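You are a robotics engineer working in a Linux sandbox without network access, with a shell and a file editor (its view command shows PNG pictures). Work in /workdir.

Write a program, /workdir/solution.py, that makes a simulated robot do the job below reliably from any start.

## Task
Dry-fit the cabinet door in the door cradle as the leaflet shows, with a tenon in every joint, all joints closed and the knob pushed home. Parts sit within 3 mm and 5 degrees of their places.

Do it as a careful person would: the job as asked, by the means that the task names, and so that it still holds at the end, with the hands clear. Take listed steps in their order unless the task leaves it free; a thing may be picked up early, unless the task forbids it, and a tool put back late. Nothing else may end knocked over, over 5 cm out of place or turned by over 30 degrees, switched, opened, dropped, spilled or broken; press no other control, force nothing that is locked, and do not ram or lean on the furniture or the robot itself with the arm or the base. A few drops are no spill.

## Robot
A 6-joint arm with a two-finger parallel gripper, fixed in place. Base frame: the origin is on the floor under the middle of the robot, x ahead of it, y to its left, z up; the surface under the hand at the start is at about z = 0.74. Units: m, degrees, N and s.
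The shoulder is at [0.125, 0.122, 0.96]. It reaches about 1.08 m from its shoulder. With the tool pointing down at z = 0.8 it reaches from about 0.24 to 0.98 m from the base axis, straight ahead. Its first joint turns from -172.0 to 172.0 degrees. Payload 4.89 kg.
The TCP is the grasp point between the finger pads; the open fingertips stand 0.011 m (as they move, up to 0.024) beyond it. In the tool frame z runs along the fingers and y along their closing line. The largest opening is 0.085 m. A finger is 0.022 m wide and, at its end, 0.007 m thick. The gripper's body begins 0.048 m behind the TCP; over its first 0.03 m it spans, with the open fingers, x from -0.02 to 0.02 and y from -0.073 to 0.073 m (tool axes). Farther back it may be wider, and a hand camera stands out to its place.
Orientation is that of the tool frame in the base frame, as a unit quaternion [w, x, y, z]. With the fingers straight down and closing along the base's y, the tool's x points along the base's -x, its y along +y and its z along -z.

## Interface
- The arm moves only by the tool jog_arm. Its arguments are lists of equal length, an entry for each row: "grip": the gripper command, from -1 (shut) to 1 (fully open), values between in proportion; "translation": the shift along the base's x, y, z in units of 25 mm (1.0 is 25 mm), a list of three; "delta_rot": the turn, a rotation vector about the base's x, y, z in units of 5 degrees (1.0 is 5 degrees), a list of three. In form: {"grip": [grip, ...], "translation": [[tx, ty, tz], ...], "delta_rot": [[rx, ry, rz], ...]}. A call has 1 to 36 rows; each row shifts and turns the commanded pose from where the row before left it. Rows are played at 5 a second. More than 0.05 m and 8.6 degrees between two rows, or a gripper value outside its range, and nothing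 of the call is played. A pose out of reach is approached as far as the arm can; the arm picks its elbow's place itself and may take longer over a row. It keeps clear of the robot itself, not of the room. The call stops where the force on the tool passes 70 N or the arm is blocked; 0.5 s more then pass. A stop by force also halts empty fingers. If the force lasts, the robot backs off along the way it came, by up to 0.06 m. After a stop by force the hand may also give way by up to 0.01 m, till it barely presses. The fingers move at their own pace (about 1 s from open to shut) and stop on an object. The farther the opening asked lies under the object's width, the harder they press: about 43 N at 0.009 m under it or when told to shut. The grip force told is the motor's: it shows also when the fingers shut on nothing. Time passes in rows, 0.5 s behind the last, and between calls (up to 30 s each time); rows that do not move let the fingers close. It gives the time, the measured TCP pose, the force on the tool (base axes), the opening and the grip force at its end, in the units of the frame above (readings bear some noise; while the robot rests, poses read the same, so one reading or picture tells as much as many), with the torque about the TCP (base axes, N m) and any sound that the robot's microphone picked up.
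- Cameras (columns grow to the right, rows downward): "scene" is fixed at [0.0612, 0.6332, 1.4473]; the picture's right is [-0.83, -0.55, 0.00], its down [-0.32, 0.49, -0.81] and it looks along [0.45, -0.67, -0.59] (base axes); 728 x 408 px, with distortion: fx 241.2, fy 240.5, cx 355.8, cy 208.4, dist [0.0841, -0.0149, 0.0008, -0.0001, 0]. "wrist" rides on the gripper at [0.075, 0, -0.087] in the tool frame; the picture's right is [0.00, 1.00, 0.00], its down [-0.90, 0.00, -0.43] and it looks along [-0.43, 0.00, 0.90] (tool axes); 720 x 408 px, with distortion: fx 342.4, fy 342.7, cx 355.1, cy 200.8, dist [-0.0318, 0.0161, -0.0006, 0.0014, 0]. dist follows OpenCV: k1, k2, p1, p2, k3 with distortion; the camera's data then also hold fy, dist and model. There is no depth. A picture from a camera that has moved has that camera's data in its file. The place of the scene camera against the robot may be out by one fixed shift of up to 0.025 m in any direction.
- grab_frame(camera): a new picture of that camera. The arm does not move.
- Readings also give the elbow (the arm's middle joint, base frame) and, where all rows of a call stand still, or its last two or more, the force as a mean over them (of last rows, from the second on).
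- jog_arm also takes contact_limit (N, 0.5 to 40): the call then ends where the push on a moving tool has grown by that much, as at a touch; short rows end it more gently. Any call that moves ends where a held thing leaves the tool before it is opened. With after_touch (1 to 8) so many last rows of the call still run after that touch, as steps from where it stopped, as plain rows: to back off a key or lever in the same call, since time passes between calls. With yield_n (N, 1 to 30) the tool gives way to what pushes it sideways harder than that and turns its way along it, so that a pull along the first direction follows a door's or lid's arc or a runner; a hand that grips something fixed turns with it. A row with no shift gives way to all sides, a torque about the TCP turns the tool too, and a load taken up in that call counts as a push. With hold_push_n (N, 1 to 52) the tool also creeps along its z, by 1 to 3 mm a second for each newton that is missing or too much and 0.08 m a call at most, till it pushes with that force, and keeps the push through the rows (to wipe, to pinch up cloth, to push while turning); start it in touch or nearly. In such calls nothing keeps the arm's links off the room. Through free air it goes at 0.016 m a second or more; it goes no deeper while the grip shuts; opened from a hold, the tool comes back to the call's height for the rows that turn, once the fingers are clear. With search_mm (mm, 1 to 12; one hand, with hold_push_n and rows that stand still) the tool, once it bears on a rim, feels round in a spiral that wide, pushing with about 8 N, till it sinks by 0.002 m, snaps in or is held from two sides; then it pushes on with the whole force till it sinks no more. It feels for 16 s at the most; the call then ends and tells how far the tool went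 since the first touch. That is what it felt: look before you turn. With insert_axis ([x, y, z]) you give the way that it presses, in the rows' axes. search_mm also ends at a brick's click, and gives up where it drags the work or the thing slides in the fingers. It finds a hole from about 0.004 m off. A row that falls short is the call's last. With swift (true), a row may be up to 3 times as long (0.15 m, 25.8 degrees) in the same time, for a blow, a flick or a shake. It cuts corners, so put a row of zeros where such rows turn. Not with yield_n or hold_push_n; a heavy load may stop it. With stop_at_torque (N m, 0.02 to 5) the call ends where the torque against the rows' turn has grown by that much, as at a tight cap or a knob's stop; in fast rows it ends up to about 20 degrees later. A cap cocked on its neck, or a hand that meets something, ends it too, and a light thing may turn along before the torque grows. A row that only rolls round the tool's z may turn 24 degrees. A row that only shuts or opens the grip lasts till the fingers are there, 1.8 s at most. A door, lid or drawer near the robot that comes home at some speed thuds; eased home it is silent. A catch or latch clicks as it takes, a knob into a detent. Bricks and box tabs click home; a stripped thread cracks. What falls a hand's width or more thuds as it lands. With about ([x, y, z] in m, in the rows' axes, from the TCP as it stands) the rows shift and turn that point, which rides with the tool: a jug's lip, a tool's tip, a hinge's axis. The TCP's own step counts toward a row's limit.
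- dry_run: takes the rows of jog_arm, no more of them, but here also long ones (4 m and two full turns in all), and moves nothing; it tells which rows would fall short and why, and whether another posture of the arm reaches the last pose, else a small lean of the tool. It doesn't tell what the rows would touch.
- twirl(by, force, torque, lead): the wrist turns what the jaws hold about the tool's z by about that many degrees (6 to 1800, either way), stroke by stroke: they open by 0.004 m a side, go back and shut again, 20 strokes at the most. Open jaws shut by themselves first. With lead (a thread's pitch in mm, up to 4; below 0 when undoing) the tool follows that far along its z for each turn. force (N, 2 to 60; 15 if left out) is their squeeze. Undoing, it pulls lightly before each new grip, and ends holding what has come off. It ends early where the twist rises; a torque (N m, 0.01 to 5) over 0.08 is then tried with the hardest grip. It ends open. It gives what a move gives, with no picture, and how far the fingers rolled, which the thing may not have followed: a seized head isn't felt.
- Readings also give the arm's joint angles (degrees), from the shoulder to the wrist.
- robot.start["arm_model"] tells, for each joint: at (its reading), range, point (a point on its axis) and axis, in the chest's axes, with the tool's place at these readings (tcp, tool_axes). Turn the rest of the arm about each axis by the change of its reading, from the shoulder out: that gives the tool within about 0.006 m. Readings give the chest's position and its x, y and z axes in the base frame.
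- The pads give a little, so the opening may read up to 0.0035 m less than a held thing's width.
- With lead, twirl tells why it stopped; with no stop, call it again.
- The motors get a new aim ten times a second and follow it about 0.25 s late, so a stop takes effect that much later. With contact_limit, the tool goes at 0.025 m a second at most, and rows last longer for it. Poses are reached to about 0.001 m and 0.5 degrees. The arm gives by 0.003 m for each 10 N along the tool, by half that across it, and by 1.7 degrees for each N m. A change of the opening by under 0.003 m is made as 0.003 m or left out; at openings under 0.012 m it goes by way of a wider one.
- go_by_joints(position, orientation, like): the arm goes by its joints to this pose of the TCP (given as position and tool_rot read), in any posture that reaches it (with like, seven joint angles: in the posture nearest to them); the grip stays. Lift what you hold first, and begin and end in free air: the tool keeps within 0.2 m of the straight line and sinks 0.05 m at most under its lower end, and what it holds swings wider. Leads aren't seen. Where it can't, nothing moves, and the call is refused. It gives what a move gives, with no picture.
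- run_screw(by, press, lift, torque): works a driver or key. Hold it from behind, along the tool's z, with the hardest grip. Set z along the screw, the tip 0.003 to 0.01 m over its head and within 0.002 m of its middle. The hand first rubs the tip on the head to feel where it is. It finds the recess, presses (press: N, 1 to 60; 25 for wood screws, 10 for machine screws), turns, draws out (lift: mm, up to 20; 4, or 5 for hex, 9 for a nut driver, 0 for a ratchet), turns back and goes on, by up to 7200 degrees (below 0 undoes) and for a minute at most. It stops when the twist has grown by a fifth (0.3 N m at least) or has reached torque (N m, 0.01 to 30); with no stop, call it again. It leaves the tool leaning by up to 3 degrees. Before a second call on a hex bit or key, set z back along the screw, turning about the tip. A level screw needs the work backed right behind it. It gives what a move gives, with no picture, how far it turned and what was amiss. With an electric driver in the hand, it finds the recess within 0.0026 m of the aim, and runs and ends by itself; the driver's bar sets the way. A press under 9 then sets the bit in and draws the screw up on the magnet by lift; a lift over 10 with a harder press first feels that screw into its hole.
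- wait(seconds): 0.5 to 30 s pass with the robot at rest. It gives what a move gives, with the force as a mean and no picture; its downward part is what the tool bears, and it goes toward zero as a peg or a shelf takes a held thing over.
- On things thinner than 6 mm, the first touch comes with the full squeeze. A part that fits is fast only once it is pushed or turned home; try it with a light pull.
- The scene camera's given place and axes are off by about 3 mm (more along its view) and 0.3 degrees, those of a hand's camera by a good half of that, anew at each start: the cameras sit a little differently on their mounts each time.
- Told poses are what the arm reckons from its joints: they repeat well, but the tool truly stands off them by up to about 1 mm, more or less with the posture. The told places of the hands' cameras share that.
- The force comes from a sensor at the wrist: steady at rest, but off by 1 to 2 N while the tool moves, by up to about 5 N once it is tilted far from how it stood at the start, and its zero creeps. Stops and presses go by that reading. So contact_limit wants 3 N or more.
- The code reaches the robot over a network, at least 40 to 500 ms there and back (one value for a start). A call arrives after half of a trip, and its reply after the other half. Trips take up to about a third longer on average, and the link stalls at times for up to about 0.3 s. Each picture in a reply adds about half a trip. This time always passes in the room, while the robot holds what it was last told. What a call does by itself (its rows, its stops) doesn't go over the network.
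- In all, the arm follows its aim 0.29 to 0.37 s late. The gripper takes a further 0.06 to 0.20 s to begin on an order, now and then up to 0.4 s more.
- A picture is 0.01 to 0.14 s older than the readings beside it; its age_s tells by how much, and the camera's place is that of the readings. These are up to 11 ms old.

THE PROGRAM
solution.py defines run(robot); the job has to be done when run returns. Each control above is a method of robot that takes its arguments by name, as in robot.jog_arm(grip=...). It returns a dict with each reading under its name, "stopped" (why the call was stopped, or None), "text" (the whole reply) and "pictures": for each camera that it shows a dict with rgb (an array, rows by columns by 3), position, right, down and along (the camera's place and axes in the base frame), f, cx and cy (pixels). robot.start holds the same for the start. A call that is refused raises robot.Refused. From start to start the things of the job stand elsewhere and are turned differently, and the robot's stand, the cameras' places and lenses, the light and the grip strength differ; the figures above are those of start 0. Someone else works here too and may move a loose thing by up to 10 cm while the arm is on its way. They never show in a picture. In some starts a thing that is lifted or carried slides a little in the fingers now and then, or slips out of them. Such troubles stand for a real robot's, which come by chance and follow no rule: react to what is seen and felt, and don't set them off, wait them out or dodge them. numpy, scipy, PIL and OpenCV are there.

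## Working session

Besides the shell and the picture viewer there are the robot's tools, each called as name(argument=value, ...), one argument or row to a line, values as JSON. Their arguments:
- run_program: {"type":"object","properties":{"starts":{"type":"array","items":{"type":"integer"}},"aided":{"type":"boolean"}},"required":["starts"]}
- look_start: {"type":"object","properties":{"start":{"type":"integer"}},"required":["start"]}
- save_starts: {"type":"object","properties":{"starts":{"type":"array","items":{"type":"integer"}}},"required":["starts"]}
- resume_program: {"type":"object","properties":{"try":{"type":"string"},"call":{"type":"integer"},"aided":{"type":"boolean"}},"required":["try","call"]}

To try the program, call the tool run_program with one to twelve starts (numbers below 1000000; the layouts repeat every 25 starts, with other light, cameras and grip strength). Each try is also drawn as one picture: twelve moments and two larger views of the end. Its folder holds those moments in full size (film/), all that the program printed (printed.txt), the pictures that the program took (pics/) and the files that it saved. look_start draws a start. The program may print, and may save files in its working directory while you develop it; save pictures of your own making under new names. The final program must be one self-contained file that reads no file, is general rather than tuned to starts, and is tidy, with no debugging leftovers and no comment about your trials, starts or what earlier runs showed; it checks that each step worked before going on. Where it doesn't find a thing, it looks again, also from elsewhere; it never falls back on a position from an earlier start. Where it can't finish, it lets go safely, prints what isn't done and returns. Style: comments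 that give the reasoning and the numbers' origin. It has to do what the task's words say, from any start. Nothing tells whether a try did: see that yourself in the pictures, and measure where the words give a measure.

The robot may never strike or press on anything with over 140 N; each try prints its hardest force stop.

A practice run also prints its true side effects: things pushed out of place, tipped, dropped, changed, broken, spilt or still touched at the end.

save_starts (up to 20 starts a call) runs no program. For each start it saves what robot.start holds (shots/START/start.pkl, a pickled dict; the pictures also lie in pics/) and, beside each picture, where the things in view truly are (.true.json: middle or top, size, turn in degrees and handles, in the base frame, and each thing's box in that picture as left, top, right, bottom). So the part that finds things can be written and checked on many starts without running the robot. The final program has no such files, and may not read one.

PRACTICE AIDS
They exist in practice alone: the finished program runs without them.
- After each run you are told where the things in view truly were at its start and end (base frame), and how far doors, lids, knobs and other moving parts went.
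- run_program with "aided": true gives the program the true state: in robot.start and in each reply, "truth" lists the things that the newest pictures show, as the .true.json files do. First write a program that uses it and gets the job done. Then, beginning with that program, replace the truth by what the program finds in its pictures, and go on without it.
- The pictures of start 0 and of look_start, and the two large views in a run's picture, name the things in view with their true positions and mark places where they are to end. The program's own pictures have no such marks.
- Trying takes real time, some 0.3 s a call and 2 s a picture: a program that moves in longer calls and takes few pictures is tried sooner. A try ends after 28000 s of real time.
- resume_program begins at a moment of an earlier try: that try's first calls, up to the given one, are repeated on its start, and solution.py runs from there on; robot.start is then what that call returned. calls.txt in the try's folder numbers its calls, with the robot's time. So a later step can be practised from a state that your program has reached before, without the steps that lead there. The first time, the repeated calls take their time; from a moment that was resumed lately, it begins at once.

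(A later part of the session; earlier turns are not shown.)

```bash
cd /workdir; ls; wc -l src/*; cat build.sh; cat src/g_job.py
```

```text
P0.pkl
__pycache__
build.sh
cal.py
cmp.py
dev.py
ed.py
g1.py
g2.py
g3.py
g4.py
geo.py
gym.py
hv.py
inj.py
k1.py
k2.py
knob.py
lay.py
lib0.py
lib1.py
logs.py
main.py
mont.py
moved.py
moved2.py
off.py
pg.py
pics
rec.py
runs
shots
solution.py
src
start0
summ.py
sv.py
t1.py
t2.py
t3.py
t4.py
t5.py
t6.py
t7.py
t8.py
x.py
   129 src/a_geometry.py
   242 src/b_shapes.py
   279 src/c_vision.py
   247 src/d_search.py
   149 src/e_arm.py
   399 src/f_hand.py
   690 src/g_job.py
    89 src/z_debug.py
  2224 total
#!/bin/bash
cd /workdir
if [ "$1" = final ]; then cat src/[a-y]_*.py | grep -v '^ *note(' > solution.py; else cat src/[a-z]_*.py $1 > solution.py; fi
python3 -m py_compile solution.py
# ---------------------------------------------------------------------------------------------
# Taking stock of the bench
# ---------------------------------------------------------------------------------------------

BOTH_WAYS = [UPRIGHT, turn(z=180)]
# Things of like outline are searched for together; then each proves to be one of these.
STILES = [(BORED_STILE, way) for way in BOTH_WAYS] + [(PLAIN_STILE, UPRIGHT)]
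RAILS = [(TWIN_RAIL, UPRIGHT)] + [(END_RAIL, way) for way in BOTH_WAYS]
STOCK = {CRADLE: 1, BLOCK: 1, STAND: 1, PLAIN_STILE: 1, BORED_STILE: 1, END_RAIL: 2, TWIN_RAIL: 1,
         TENON: 6, PANEL: 2, KNOB: 1}


def room_round(cradle):
    """The bench and its neighbours, the wall behind them, and the robot's own stand."""
    return np.array([bench_frame(cradle) @ box(-2 * END, 2 * END, FRONT, BACK + 10, -TABLE, 0),
                     bench_frame(cradle) @ box(-2 * END, 2 * END, BACK + 10, BACK + 100, 0, 900),
                     box(-250, 200, -200, 200, 0, 820)])


def overhead(spot, yaw=0.0):
    """An attitude of the tool for looking down on a spot; far out it leans so as to reach."""
    lean = np.interp(norm(spot[:2]), (750, 1000), (10, -12))
    return turn(z=np.degrees(np.arctan2(spot[1], spot[0]))) @ turn(y=lean) @ turn(z=yaw) @ DOWN


class Bench:
    """Finds the things, and keeps the pictures in which nothing has been moved yet."""

    def __init__(self, hand):
        self.hand = hand
        self.things = hand.things
        self.views = []
        self.cradle = None
        self.missing = []  # parts that are gone and not found again so far

    def survey(self, offset):
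        """Twelve overlapping views of the bench, from above the leaflet's top (265 mm)."""
        self.hand.arm.grip(WIDEST)
        views = []
        for row, (x, tilt) in enumerate(((520, 20), (670, 12), (820, 0))):
            for y in (-450, -210, 30, 270)[::1 - row % 2 * 2]:
                self.hand.travel(within_reach(shift(*offset) @ shift(x, y, TABLE + 350) @ turn(y=tilt) @ DOWN))
                views.append(self.hand.look())
        return views

    def look_closer(self, thing):
        """Two views of a thing from either side, with the hand over all loose parts."""
        spot = thing.place * (1, 1, 0) + Z * corners(thing.boxes)[:, 2].max()
        yaw, aside = 0, 55
        if thing.shape is BORED_STILE:  # its two long faces must show, to tell which has the bore
            yaw, aside = (heading(thing.pose) - heading(overhead(spot)) + 90) % 180 - 90, 130
        views = self.hand.look_at([spot], overhead(spot, yaw), OVER_LOOSE_PARTS + 125 - spot[2], (-aside, aside))
        self.views += views
        return views

    def find(self, survey, variants, number=1, floors=(TABLE,)):
        """Find things of like outline; `variants` lists the (shape, turn) that they may prove to be."""
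        shape = variants[0][0]
        spread = on_level(2, 1 if shape.half.max() > 100 else 4)
        ranked = []
        for floor in floors:
            for score, pose in survey.candidates(shape, resting(shape, UPRIGHT, floor), 6 + 2 * number):
                thing = Thing(shape, pose)
                if self.has_room(thing, floor):
                    fit(thing, survey.views, self.things, spread)
                    ranked.append((score + weakest_agreement(thing, survey.views, self.things), floor, thing))
        for _, floor, thing in sorted(ranked, key=lambda entry: -entry[0])[:number + 4]:
            if number == 0 or not self.has_room(thing, floor):
                continue
            close = self.look_closer(thing)
            views = survey.views + close
            fit(thing, views, self.things, spread)
            rivals = sorted((Thing(shape, thing.pose @ turned) for shape, turned in variants),
                            key=lambda variant: -evidence(variant, views, self.things))
            thing = rivals[0]
            fit(thing, views, self.things, spread, search=False)
            note("find", thing.shape.name, thing.place, weakest_agreement(thing, views, self.things), agreement(thing, close, self.things), np.array([evidence(r, views, self.things) for r in rivals]))
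            if weakest_agreement(thing, views, self.things) > SEEN:
                self.things.append(thing)
                number -= 1

    def has_room(self, thing, floor):
        """Whether a thing could be there: clear of what is known, and with something under it."""
        known = boxes_of(self.things)
        if floor > TABLE and clearance(shift(z=-3) @ thing.boxes, known) > 0:
            return False
        return clearance(grown(thing.boxes, -3), known) > 0

    def calibrate(self):
        targets = [thing for thing in self.things if thing.shape not in (LEAFLET, TENON, PANEL, KNOB)]
        calibrate(targets, self.views, self.things)
        note("mount", (inv(CAMERA) @ self.hand.arm.lens.mount)[:3, 3], rotation_between(UPRIGHT, inv(CAMERA) @ self.hand.arm.lens.mount))

    def find_cradle(self, survey):
        """Find the cradle.  Views of it with the hand turned either way show the camera's mount."""
        for _, pose in survey.candidates(CRADLE, shift(z=TABLE), 3):
            cradle = Thing(CRADLE, pose)
            for yaw, x in ((90, 135), (90, -135), (-90, -135), (-90, 135)):
                attitude = turn(z=yaw) @ turn(y=5) @ DOWN
                self.views += self.hand.look_at([apply(pose, (x, 0, 20))], attitude, 280, asides=(0,))
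            self.hand.arm.lens.mount = CAMERA
            fit(cradle, self.views, self.things, on_level(2, 0.5))
            calibrate([cradle], self.views, self.things)
            note("cradle", cradle.place, weakest_agreement(cradle, self.views, self.things))
            if weakest_agreement(cradle, self.views, self.things) > SEEN:
                self.cradle = cradle
                self.things.append(cradle)
                return True
        return False

    def face_cradle(self):
        """Turn the cradle's model so that its -y is the side on which KNOB SIDE is printed."""
        x, y = np.meshgrid(np.arange(-36, 37, 1.0), np.arange(35, 42, 1.0))
        ink = []
        for side in (-1, 1):
            points = apply(self.cradle.pose, np.c_[x.ravel(), side * y.ravel(), 0.5 + CRADLE_FLOOR + 0 * x.ravel()])
            contrasts = [0.0]
            for view in self.views:
                seen = view.sees(points, grown(boxes_of(self.things, [self.cradle]), 4))
                if seen.mean() > 0.4:
                    red = view.sample(view.project(points[seen])[None])[0, :, 0]
                    contrasts.append(abs(np.diff(red)).mean() / red.mean())
            ink.append(np.percentile(contrasts, 75))
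        note("ink", np.array(ink) * 100)
        if ink[1] > ink[0]:
            self.cradle.pose = self.cradle.pose @ turn(z=180)

    def face_bore(self, stile):
        """Turn the bored stile's model so that its bore is on the side where a dark spot shows."""
        angles = np.radians(np.arange(0, 360, 30))
        rings = [np.c_[r * np.cos(angles), -10.3 + 0 * angles, BORE_HEIGHT + r * np.sin(angles)] for r in (2, 10)]
        views = self.look_closer(stile)
        darkness = []
        for pose in (stile.pose, stile.pose @ turn(z=180)):
            points, contrasts = apply(pose, np.vstack(rings)), []
            for view in views:
                if view.sees(points, boxes_of(self.things)).all():
                    middle, around = view.sample(view.project(points).reshape(2, -1, 2))[..., 0]
                    contrasts.append(1 - middle.mean() / np.median(around))
            # A bore is darker by a third and a blank face not at all; a hidden side lies between.
            darkness.append(max(contrasts, default=0.12))
        note("bore", np.array(darkness))
        if darkness[1] > darkness[0]:
            stile.pose = stile.pose @ turn(z=180)

    def holder_places(self, shape):
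        """The poses of a shape in the vacant sockets or slots that are made for it."""
        poses = [thing.pose @ shift(*place) for thing in self.things for place in HOLDERS.get((shape, thing.shape), ())]
        parts = boxes_of(thing for thing in self.things if thing.shape not in (BLOCK, STAND))
        return [pose for pose in poses if clearance(pose @ shape.boxes, parts) > 0]

    def fill_holder(self, shape):
        parts = [Thing(shape, pose) for pose in self.holder_places(shape)]
        self.things += parts
        for part in parts:
            if fit(part, self.views, self.things, on_level(0.7, 0.7)) < SEEN - 0.1:
                self.things.remove(part)

    def take_stock(self, offset):
        self.views = self.survey(offset)
        survey = Survey(list(self.views))
        self.things[:] = [survey.leaflet()]
        if not self.find_cradle(survey):
            return
        self.hand.room = room_round(self.cradle)
        survey = Survey(list(self.views))
        self.find(survey, [(BLOCK, way) for way in BOTH_WAYS])
        self.find(survey, [(STAND, UPRIGHT)])
        self.calibrate()
        self.fill_holder(TENON)
        self.fill_holder(PANEL)
        self.find(survey, STILES, 2)
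        self.find(survey, RAILS, 3)
        self.find(survey, [(KNOB, UPRIGHT)], floors=(TABLE, TABLE + CRADLE_FLOOR))
        self.calibrate()
        self.face_cradle()

    def find_everything(self):
        """Take stock; if anything is lacking, do it anew from other viewpoints."""
        for offset in ((0, 0, 0), (60, 110, 0), (-50, -110, 0)):
            self.take_stock(offset)
            shapes = [thing.shape for thing in self.things]
            lacking = [shape.name for shape, number in STOCK.items() if shapes.count(shape) < number]
            note("stock", lacking)
            if not lacking:
                self.views = []
                return
        raise Failed(f"not found: {', '.join(lacking)}")

    def look_around(self, spot, height):
        """Views of a spot from above and from four sides."""
        views = []
        for yaw, asides in ((0, (-0.45, 0, 0.45)), (-80 * np.sign(spot[1] + 100), (-0.45, 0.45))):
            views += self.hand.look_at([spot], overhead(spot, yaw), height, height * np.array(asides), inset=24)
        return views

    def recover(self, part):
        """Find a part that has fallen or been moved, and whatever else has moved near it.  The
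        larger things come first, so that their edges are explained when the smaller are sought."""
        hand = self.hand
        self.things[:] = [thing for thing in self.things if thing is not part]
        hand.arm.grip(WIDEST)
        views = self.look_around(np.r_[part.place[:2], TABLE], 350)
        strays = [part] + [thing for thing in self.things if hand.is_gone(thing, views)]
        self.things[:] = [thing for thing in self.things if thing not in strays]
        for stray in sorted(strays, key=lambda thing: -thing.shape.half.max()):
            if (stray is not part and not hand.is_gone(stray, views)) or self.track_down(stray, views, stray is part):
                self.things.append(stray)
            elif stray is part:
                raise Failed(f"the {part.shape.name} is lost")
            else:  # it may lie under something; it is sought again when it is needed
                self.missing.append(stray)

    def track_down(self, part, views, everywhere):
        """Seek a thing in its holder, near its last place and then, if need be, all over the bench."""
        spot, views, decoys = np.r_[part.place[:2], TABLE], list(views), []
        for part.pose in self.holder_places(part.shape):
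            fit(part, views, self.things, on_level(1, 1))
            note("holder", part.place, weakest_agreement(part, views, self.things))
            if weakest_agreement(part, views, self.things) > SEEN + 0.1:
                return True
        for scatter, offset in ((80, None), (130, (0, 0, 0)), (130, None), (300, (60, 110, 0)), (300, None)):
            if offset:
                if not everywhere:
                    break
                views += self.survey(offset)
            if (guess := self.hunt(part.shape, views, decoys, spot, scatter)) is None:
                continue
            part.pose = guess
            note("guess", part.place, part.pose[2, :3])
            self.things.append(part)
            top, size = corners(part.boxes)[:, 2].max(), part.shape.half.max()
            close = self.look_around(part.place, top - part.place[2] + 150 + size / 2)
            self.things.remove(part)
            views += close[::2]
            if (guess := self.hunt(part.shape, close, [], part.place, 8 + size / 8)) is not None:
                part.pose = make_out(part.shape, guess, close, self.things, Relief(self.things))
                note("found", part.shape.name, part.place, part.pose[2, :3], weakest_agreement(part, close, self.things))
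                if weakest_agreement(part, close, self.things) > SEEN:
                    part.strayed = True
                    return True
            decoys.append(Thing(part.shape, part.pose))
        part.pose = shift(*spot)
        return False

    def hunt(self, shape, views, decoys, spot, scatter):
        traces = [Traces(view, self.things + decoys, self.cradle) for view in views]
        return hunt(shape, traces, Relief(self.things), spot, scatter) if traces else None


# ---------------------------------------------------------------------------------------------
# The job
# ---------------------------------------------------------------------------------------------

class Seat:
    """A part's place in the door, in the cradle's frame.

    The part goes in along `way`, by `depth` from first touch to home.  `guides` lists the
    (seat, point) where it first meets other parts; None stands for the cradle.
    """

    def __init__(self, name, shape, pose, depth, guides, way=-Z):
        self.name, self.shape, self.pose, self.depth, self.way = name, shape, pose, depth, way
        tip = apply(shift(*-depth * way) @ pose, (0, 0, -shape.half[2]))
        self.guides = [(guide, np.array([x, *tip[1:]])) for guide, x in guides]
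        self.part = None


def door_seats():
    """The seats in the order of the leaflet."""
    stile_top = CRADLE_FLOOR + 45
    rail_top = stile_top + 110
    proud = 40 - MORTISE_DEPTH  # how far a tenon stands out
< truncated lines 334-459 >
...lumn, walls) - 1, 5)
        queue, done = [(0, [(0, 0)])], set()
        while queue:
            cost, path = heapq.heappop(queue)
            x, y = path[-1]
            if (x, y) in done or abs(start[0] + x) > END - 85:
                continue
            done.add((x, y))
            move = shift(*bench[:3, :2] @ (x, y))
            gap = min(clearance(move @ column, walls) - least, hand.gap([move @ tool], hand_boxes(0), obstacles) - 2)
            if gap < 0:
                continue
            # With its middle 18 mm inside the edge the panel is safe from falling.
            inside = start[1] + y - FRONT - 18
            if clearance(move @ column, others, 60) > 45 and (inside < 5 if to_edge else inside > 40):
                path.append((x, y - inside * to_edge))
                return [bench[:3, :2] @ step for step in np.diff(path, axis=0)]
            for dx, dy in itertools.product((-10, 0, 10), repeat=2):
                if inside + dy > -5:
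                    heapq.heappush(queue, (cost + np.hypot(dx, dy) * (1 + max(0, 20 - gap) / 5), path + [(x + dx, y + dy)]))
        return None

    def drag_out(self, part):
        """Drag a fallen part to where it can be taken; tell whether there was a way."""
        sky = part.place + 500 * Z
        top = sky - Z * first_hit(sky, -Z[None], part.boxes)
        for lean, yaw in itertools.product((0, 20, 35), sorted(range(-150, 181, 30), key=abs)):
            # Leaning, the fingers bear on the rim of their ends, 11 mm off their axis.
            tool = shift(*top) @ turn(z=yaw) @ turn(y=lean) @ DOWN @ shift(11 * (lean > 0), 0, -fingertip(0))
            if path := self.way_out(part, tool):
                note("drag", part.shape.name, lean, yaw, len(path), sum(path))
                self.hand.drag(tool, path)
                part.pose = shift(*sum(path)) @ part.pose
                self.bench.recover(part)
                return True
        return False

    def free(self, part):
        """Do one thing that makes a part easier to take, or gets it out of the way."""
        if self.restage(part) or (part.strayed and self.drag_out(part)):
            return
        neighbours = [(clearance(other.boxes, part.boxes, 200), other) for other in self.loose(*ATTITUDES) if other is not part]
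        if not any(self.restage(other) for gap, other in sorted(neighbours, key=lambda entry: entry[0]) if gap < 150):
            raise Failed(f"the {part.shape.name} cannot be reached")

    def fetch(self, seat):
        """Take a part for this seat: one that has strayed, or else the easiest.  Where a part first
        had to be set down elsewhere, do only that; tell whether one is in the hand."""
        hand, home = self.hand, self.cradle.pose @ seat.pose
        goals = [home @ symmetry for symmetry in seat.shape.symmetries]
        if seat.shape is BORED_STILE:
            self.bench.face_bore(*self.loose(BORED_STILE))
        plans = []
        for part in self.loose(seat.shape):
            cost, grasp, goal = hand.plan(part, goals, -(seat.depth + 20) * self.along(*seat.way), for_fitting=True)
            plans.append((not part.strayed, cost + norm(part.place[:2]) / 500, part, grasp, goal))
        _, cost, part, grasp, goal = min(plans, key=lambda plan: plan[:2])
        for other in self.loose(PANEL, *ATTITUDES):
            if other is not part and clearance(grown(home @ seat.shape.boxes, 6), other.boxes) < 0:
                self.free(other)
                return False
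        note("plan", seat.name, cost, grasp and np.r_[np.degrees(np.arcsin(grasp.tool[2, 0])), grasp.back[2, 3], grasp.width, grasp.tool[0, 3]])
        if grasp is None:
            self.free(part)
            return False
        self.symmetry = inv(home) @ goal
        self.arm.grip(WIDEST)
        self.sight(seat, self.entry(seat) @ self.symmetry @ grasp.tool)
        hand.take(part, grasp)
        return True

    def sight(self, seat, tool):
        """Measure a seat's guides with the arm nearly as it will stand to put the part in, so
        that the arm's own errors are the same both times."""
        hand = self.hand
        if seat.shape is KNOB:
            views = []
            for offset in ((0, -45, 20), (35, -25, 0), (-35, -25, 0), (0, -15, -12)):
                if Posture(shift(*self.along(*offset)) @ tool).possible:
                    hand.travel(shift(*self.along(*offset)) @ tool)
                    views.append(hand.look())
        else:
            mouth = apply(self.cradle.pose, [point for _, point in seat.guides])
            views = hand.look_at(mouth if norm(mouth[0] - mouth[-1]) > 80 else [mouth.mean(0)], tool, 135)
        for guide in dict.fromkeys(guide.part if guide else self.cradle for guide, _ in seat.guides):
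            spread = freedom(guide.pose, (0.6, 0.6, 0.4), (0.15, 0.15, 0.3 if guide.shape.half[0] > 100 else 0.8))
            if fit(guide, views, self.things, spread) < SEEN - 0.1:
                raise Failed(f"the {guide.shape.name} that is to take the {seat.name} does not show")

    def dip_into_cradle(self, seat):
        """The slot is only 1 mm wider than the stile, too little to aim both ends at.  So one long
        edge is dipped in first and laid against the slot's wall, which squares the stile."""
        hand, edge = self.hand, shift(0, 10, -22.5)

        def tool(x, y, z, roll):
            rolled = shift(x, y, z) @ edge @ turn(x=-roll) @ inv(edge)
            return self.entry(seat) @ rolled @ self.symmetry @ inv(hand.in_tool)

        for x in (0, 0.8, -0.8, 0, 1.6, -1.6):
            hand.travel(tool(0, -1.5, 30, 10))
            hand.check_hold()
            if not hand.lower(tool(x, -1.5, 4, 10)):
                continue
            hand.settle(tool(x, -1.5, 2.5, 10), self.leading_end(seat), 0.4)
            # Bearing on one end, the stile would turn in the fingers from about 4 N on.
            if not hand.feel_down((3.3, 1.4), 1.5):
                self.arm.follow([tool(x, *step) for step in ((0, -2.2, 10), (1.1, -2.2, 10), (1.1, -2.7, 6),
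                                                             (1.1, -3.5, 3), (1.1, -5, 0), (0, -6, 0))],
                                contact_limit=14)
                return
            self.arm.move_by(12 * Z)
        raise Missed(f"the {seat.name} does not go into the cradle")

    def feel_into_joint(self, seat):
        """Feel the part into its guides; where it bears on a rim, lift it and aim a little aside.
        The chamfers of tenons and panels take up 1.6 mm."""
        hand = self.hand
        for x, y in ((0, 0), (0, 1), (0, -1), (1, 0), (-1, 0), (0, 0), (0, 2), (0, -2), (2, 0), (-2, 0)):
            # From lower down, the hole's rim would show right behind the part's own edge.
            hand.travel(shift(z=40) @ self.tool_at_entry(seat))
            hand.check_hold()
            aim = shift(*self.along(x, y, 2.5)) @ self.tool_at_entry(seat)
            if not hand.lower(shift(z=1.5) @ aim):
                continue
            hand.settle(aim, self.leading_end(seat), 0.25)
            if not hand.feel_down((3.5, 1.5, 1.5, 1.5), 2.8 if seat.shape is BORED_STILE else 4.5):
                return
            self.arm.move_by(12 * Z)
        raise Missed(f"the {seat.name} does not go in")

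    def press_home(self, seat):
        """Go down till the part stops.  If that is short of home, either it has slid down in the
        fingers, or it sticks and is eased to one side."""
        arm = self.arm

        def short():
            return arm.tool[2, 3] - self.tool_at_entry(seat)[2, 3] + seat.depth

        for x, y in ((0, 0.5), (0, -1), (0.6, 0.5), (-1.2, 0), (0.6, 1), (0, -2), (0, 1)):
            arm.move_by(-(short() + 8) * Z, pace=3.5, contact_limit=8)
            note("down", short(), arm.force, arm.reading["stopped"] is not None)
            if short() > 2.5:
                self.hand.check_hold()
            if short() < 2.5:
                return
            arm.move_by(1.5 * Z)
            arm.move_by(self.along(x, y, 0))
        lack = short()
        arm.move_by((seat.depth - lack + 12) * Z, pace=6)
        raise Missed(f"the {seat.name} sticks {lack:.0f} mm short of home")

    def slide_knob_in(self, seat):
        """The loose door rocks back under 0.4 N, so the peg can't be pushed in.  It keeps the door
        rocked back by 3 mm and seeks the spot where the door's own weight slips the bore onto it:
        in a spiral while it is on the face, and away from the wall that it feels once it is in."""
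        hand, arm, stile = self.hand, self.arm, self.seats[-2].part
        # The peg has 0.9 mm of play; these points are 0.65 mm apart and reach 2.5 mm out.
        radii = 0.65 * np.sqrt(np.arange(48) / np.pi)
        angles = 2 * np.pi * radii / 0.65
        spiral = np.diff(np.c_[radii * np.cos(angles), 0 * radii, radii * np.sin(angles)], axis=0)

        hand.travel(shift(*self.along(0, -12, 0)) @ self.tool_at_entry(seat))
        hand.check_hold()
        entry, upright = self.tool_at_entry(seat), stile.pose
        hand.settle(shift(*self.along(0, -2.5, 0)) @ entry, self.leading_end(seat), 0.25)
        arm.move_by(0 * Z, rest=4)
        free, step, turns = arm.force, 5.5 * Y, 0
        for _ in spiral:
            # The arm follows only steps of over 1 mm, so a smaller one is made by way of a step back.
            rows = [-2.4 * Y, step - step[1] * Y + 2.4 * Y] if step[1] < 2.4 else []
            rows += [step[1] * Y / 2] * 2 + [0 * Y] * 4
            arm.play([np.r_[self.along(*row), 0, 0, 0] for row in rows], contact_limit=8)
            wall = (arm.force - free) @ self.cradle.pose[:3, :3] * (1, 0, 1)
            rocking = Thing(stile.shape, upright @ shift(y=2))
            seen = fit(rocking, [hand.look()], self.loose(KNOB), freedom(upright, (0.5, 2.5, 0.3), (1, 0.1, 0.2)))
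            rocked = (inv(upright) @ rocking.pose)[1, 3]
            depth = (arm.tool - entry)[:3, 3] @ self.along(*Y) - rocked
            note("peg", turns, (arm.tool - entry)[:3, 3] @ self.cradle.pose[:3, :3], "rocked", rocked, "depth", depth, wall, seen)
            if depth > 8 or seen < SEEN:
                break
            step = Y * (3.3 - rocked) * (abs(3.3 - rocked) > 1.2)
            if norm(wall) > 0.5:
                # Arm and pads give by about 0.25 mm for each N.
                step, turns = step + 0.2 * unit(wall) + 0.25 * wall, 0
            elif rocked > 2:
                step, turns = step + spiral[turns], turns + 1
        if depth < 6.5:  # not deep enough to carry the knob's weight
            arm.move_by(self.along(0, -35, 0), pace=2)
            raise Missed("the knob does not go in")
        arm.move_by(self.along(0, -rocked, 0), pace=2.4)

    def pinch_knob(self, seat):
        """Push the knob home with one finger on its head and the other behind the stile."""
        hand, arm, stile = self.hand, self.arm, self.seats[-2].part
        width = 20 + 40 - seat.depth
        middle = stile.pose @ shift(0, 10 - width / 2, BORE_HEIGHT - 12 + fingertip(width))
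        arm.grip(width + 26)
        tool = min((middle @ way @ DOWN for way in BOTH_WAYS), key=lambda tool: abs(Posture(tool).roll))
        hand.travel(shift(z=45) @ tool)
        hand.settle(shift(z=35) @ tool, [(0, 0, 12)], 0.4)
        if arm.move_by(tool[:3, 3] - arm.tool[:3, 3], pace=4, contact_limit=5):
            arm.grip(width + 10)
            arm.grip(width + 4)
            arm.grip(0)
        note("pinch", arm.opening, arm.force)
        closed = arm.opening
        arm.grip(width + 26)
        arm.move_by(45 * Z, pace=8)
        return closed < width + 1

    def check(self, seat, part):
        """Measure a part that should be in its seat."""
        part.pose = home = self.home(seat)
        views = self.hand.look_at_part(part, self.arm.tool, 135)
        slant = 0.2 if seat.shape.half[0] > 100 else 0.6
        seen = fit(part, views, self.things, freedom(home, (1, 1, 1), (0.5, slant, slant)))
        note("check", seen, (inv(home) @ part.pose)[:3, 3], rotation_between(UPRIGHT, inv(home) @ part.pose))
        if seen < SEEN - 0.1:
            raise Lost(part)

    def advance(self, seat):
        """Take the next step towards filling a seat."""
        hand = self.hand
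        if hand.held:  # it did not go in; a new look at the seat and a new hold may do better
            hand.put_down(hand.source)
        elif seat.shape is KNOB and (knob := self.occupant(seat, short=9)):
            self.knob_home = self.pinch_knob(seat)
            self.check(seat, knob)
        elif self.fetch(seat):
            if seat.shape is KNOB:
                self.slide_knob_in(seat)
                hand.let_go()
            else:
                (self.dip_into_cradle if seat.shape is PLAIN_STILE else self.feel_into_joint)(seat)
                self.press_home(seat)
                self.check(seat, hand.let_go())

    def fill(self, seat):
        for _ in range(14):
            try:
                self.advance(seat)
            except Slipped:
                part = self.hand.drop_load()
                note("fell", part.shape.name, part.place)
                self.arm.move_by(40 * Z)
                self.bench.recover(part)
            except Lost as lost:
                note("lost", lost.part.shape.name, lost.part.place)
                self.bench.recover(lost.part)
            except Missed as missed:
                note("failed", missed)
                continue
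            seat.part = self.occupant(seat) if seat.shape is not KNOB or self.knob_home else None
            if seat.part:
                seat.part.fixed = True
                return
        raise Failed(f"the {seat.name} could not be put in")

    def withdraw(self):
        """Set down what is still held, and take the hand up and away from the door."""
        hand = self.hand
        with contextlib.suppress(Failed):
            if hand.held:
                hand.put_down(hand.source)
        with contextlib.suppress(Failed):
            if self.arm.holding:
                self.arm.move_by(-350 * Z, contact_limit=4)
                hand.let_go()
            hand.travel(shift(520, -100, TABLE + 350) @ DOWN)

    def run(self):
        try:
            self.bench.find_everything()
            for seat in self.seats:
                self.fill(seat)
            # The bored stile is at its height only while all the joints under it are closed.
            top = self.seats[-2]
            top.part.fixed = False
            self.check(top, top.part)
            top.part = self.occupant(top)
            if not top.part:
                raise Failed("the door has opened")
            print("The door is fitted together and the knob is home.")
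        except (Failed, self.arm.robot.Refused) as failure:
            print(f"Stopped: {failure}.  Not in place:", ", ".join(seat.name for seat in self.seats if not seat.part))
            note("failed", _tb.format_exc()[-700:])
        self.withdraw()


def run(robot):
    Job(robot).run()
```

```bash
cd /workdir; sed -n 255,405p src/g_job.py
```

```text
class Seat:
    """A part's place in the door, in the cradle's frame.

    The part goes in along `way`, by `depth` from first touch to home.  `guides` lists the
    (seat, point) where it first meets other parts; None stands for the cradle.
    """

    def __init__(self, name, shape, pose, depth, guides, way=-Z):
        self.name, self.shape, self.pose, self.depth, self.way = name, shape, pose, depth, way
        tip = apply(shift(*-depth * way) @ pose, (0, 0, -shape.half[2]))
        self.guides = [(guide, np.array([x, *tip[1:]])) for guide, x in guides]
        self.part = None


def door_seats():
    """The seats in the order of the leaflet."""
    stile_top = CRADLE_FLOOR + 45
    rail_top = stile_top + 110
    proud = 40 - MORTISE_DEPTH  # how far a tenon stands out
    sides = ("first", "middle", "last")
    bottom = Seat("plain stile", PLAIN_STILE, shift(z=stile_top - 22.5), 22, [(None, -135), (None, 135)])
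    lower = [Seat(f"{side} lower tenon", TENON, shift(x, 0, stile_top + proud - 20), MORTISE_DEPTH,
                  [(bottom, x - 7), (bottom, x + 7)]) for side, x in zip(sides, MORTISES)]
    rails = [Seat(f"{side} rail", END_RAIL if x else TWIN_RAIL,
                  shift(x, 0, stile_top + 55) @ turn(z=180 * (x > 0)), proud, [(tenon, x)])
             for side, x, tenon in zip(sides, MORTISES, lower)]
    panels = [Seat(f"{side} panel", PANEL, shift(x, 0, stile_top - GROOVE_DEPTH + 62),
                   110 + GROOVE_DEPTH, [(a, x - 45), (b, x + 45)])
              for side, x, a, b in zip(sides[::2], (-63.5, 63.5), rails, rails[1:])]
    upper = [Seat(f"{side} upper tenon", TENON, shift(x, 0, rail_top + proud - 20), MORTISE_DEPTH,
                  [(rail, x - 7), (rail, x + 7)]) for side, x, rail in zip(sides, MORTISES, rails)]
    top = Seat("bored stile", BORED_STILE, shift(z=rail_top + 22.5), proud, list(zip(upper, MORTISES)))
    knob = Seat("knob", KNOB, top.pose @ shift(0, -10 - 6.2, BORE_HEIGHT) @ turn(x=90), 13.8, [(top, 0)], Y)
    return [bottom, *lower, *rails, *panels, *upper, top, knob]


class Missed(Failed):
    """The held part did not go in; it is clear of the door again."""


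class Job:
    def __init__(self, robot):
        self.hand = Hand(robot)
        self.arm = self.hand.arm
        self.things = self.hand.things
        self.bench = Bench(self.hand)
        self.seats = door_seats()
        self.symmetry = None    # which way round the held part is to go in
        self.knob_home = False  # whether the fingers have measured it so

    @property
    def cradle(self):
        return self.bench.cradle

    def loose(self, *shapes):
        return [thing for thing in self.things if thing.shape in shapes and not thing.fixed]

    def along(self, *vector):
        """A vector in the cradle's axes, in base axes."""
        return self.cradle.pose[:3, :3] @ vector

    def entry(self, seat):
        """The part's pose at first touch, following its guides as they were last seen."""
        drawn = np.array([point for _, point in seat.guides])
        seen = [apply(inv(self.cradle.pose) @ guide.part.pose @ inv(guide.pose), point) if guide else point
                for guide, point in seat.guides]
        off, xs = seen - drawn, drawn[:, 0] - seat.pose[0, 3]
        slope = np.polyfit(xs, off[:, 1], 1)[0] if len(xs) > 1 else 0.0
        off[:, 1] -= slope * xs
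        middle = (off.max(0) + off.min(0)) / 2
        return self.cradle.pose @ nudged(seat.pose, np.r_[middle - seat.depth * seat.way, 0, 0, np.degrees(slope)])

    def home(self, seat):
        return shift(*seat.depth * self.along(*seat.way)) @ self.entry(seat)

    def occupant(self, seat, short=0.0):
        """The part, if any, that was last seen in this seat or up to `short` mm short of home.
        Its model is turned the seat's way round.  The task allows 3 mm and 5 degrees."""
        home = self.home(seat)
        for part in self.loose(seat.shape):
            off = (part.place - home[:3, 3]) @ self.cradle.pose[:3, :3]
            off += seat.way * np.clip(-off @ seat.way, 0, short)
            for way in seat.shape.symmetries:
                twist = rotation_between(home, part.pose @ way)
                if abs(off).max() < 2.2 and norm(twist) < (20 if seat.shape is KNOB else 4):
                    part.pose = part.pose @ way
                    return part
        return None

    def tool_at_entry(self, seat):
        return self.entry(seat) @ self.symmetry @ inv(self.hand.in_tool)

    def leading_end(self, seat):
        """The two corners (tool frame) with which the held part goes in."""
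        x, _, z = seat.shape.half * (seat.shape is not KNOB, 1, 1)
        return apply(self.hand.in_tool @ inv(self.symmetry), [(-x, 0, -z), (x, 0, -z)])

    def parking_spots(self, part):
        """Three places on the open table, within easy reach and near the part."""
        others = boxes_of(self.things, [part])
        ranked = []
        for x, y, _ in apply(bench_frame(self.cradle) @ BENCH, np.mgrid[-0.88:0.88:36j, -0.8:0.8:20j, 1:2].reshape(3, -1).T):
            room = clearance(np.array([box(x - 25, x + 25, y - 25, y + 25, TABLE, TABLE + 300)]), others, 110)
            ranked.append((norm(part.place[:2] - (x, y)) / 8 + max(0, abs(np.hypot(x, y) - 640) - 140) / 3 - room, x, y))
        spots = []
        for _, *spot in sorted(ranked):
            if len(spots) < 3 and all(norm(np.subtract(spot, other)) > 120 for other in spots):
                spots.append(spot)
        return spots

    def resting_places(self, part):
        """Lists of poses in which a part can be set down, the more useful lists first."""
        if part.shape is PANEL:
            stand, = self.loose(STAND)
            return [[stand.pose @ shift(0, y, 58) @ way for y in SLOTS for way in PANEL.symmetries]]
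        spots = self.parking_spots(part)
        return [[shift(*spot) @ turn(z=yaw) @ resting(part.shape, attitude)
                 for spot in spots for yaw in range(0, 360, 30) for attitude in attitudes]
                for attitudes in ATTITUDES[part.shape]]

    def restage(self, part):
        """Set a part down in the open, upright or else one turn of the hand nearer to upright;
        tell whether it could be reached."""
        hand, others = self.hand, boxes_of([thing for thing in self.things if thing.shape is not STAND], [part])
        for goals in self.resting_places(part):
            goals = [goal for goal in goals if clearance(goal @ part.shape.boxes, others) > 20]
            cost, grasp, goal = hand.plan(part, goals, 40 * Z, for_fitting=False) if goals else (0, None, None)
            if grasp:
                note("park", part.shape.name, cost, goal[:3, 3], goal[2, :3])
                hand.take(part, grasp)
                hand.put_down(goal)
                return True
        return False

    def way_out(self, part, tool):
        """Level steps by which a lying part can be dragged into the open, or None.  A panel that
        lies on the bench goes to its front edge, where it is to overhang."""
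        hand, others = self.hand, boxes_of(self.things, [part])
        # What the part rests on does not stop it.
        under = [clearance(shift(z=-3) @ grown(part.boxes, -1), solid[None]) < 0 for solid in others]
        walls, obstacles = others[~np.array(under)], hand.obstacles([part])
        to_edge = part.shape is PANEL and part.place[2] < TABLE + 5
        column = np.concatenate([shift(z=z) @ part.boxes for z in (0, TABLE + part.shape.half.min() - part.place[2])])
        bench = bench_frame(self.cradle)
        start, least = apply(inv(bench), part.place), min(clearance(column, walls) - 1, 5)
        queue, done = [(0, [(0, 0)])], set()
        while queue:
            cost, path = heapq.heappop(queue)
            x, y = path[-1]
            if (x, y) in done or abs(start[0] + x) > END - 85:
                continue
```

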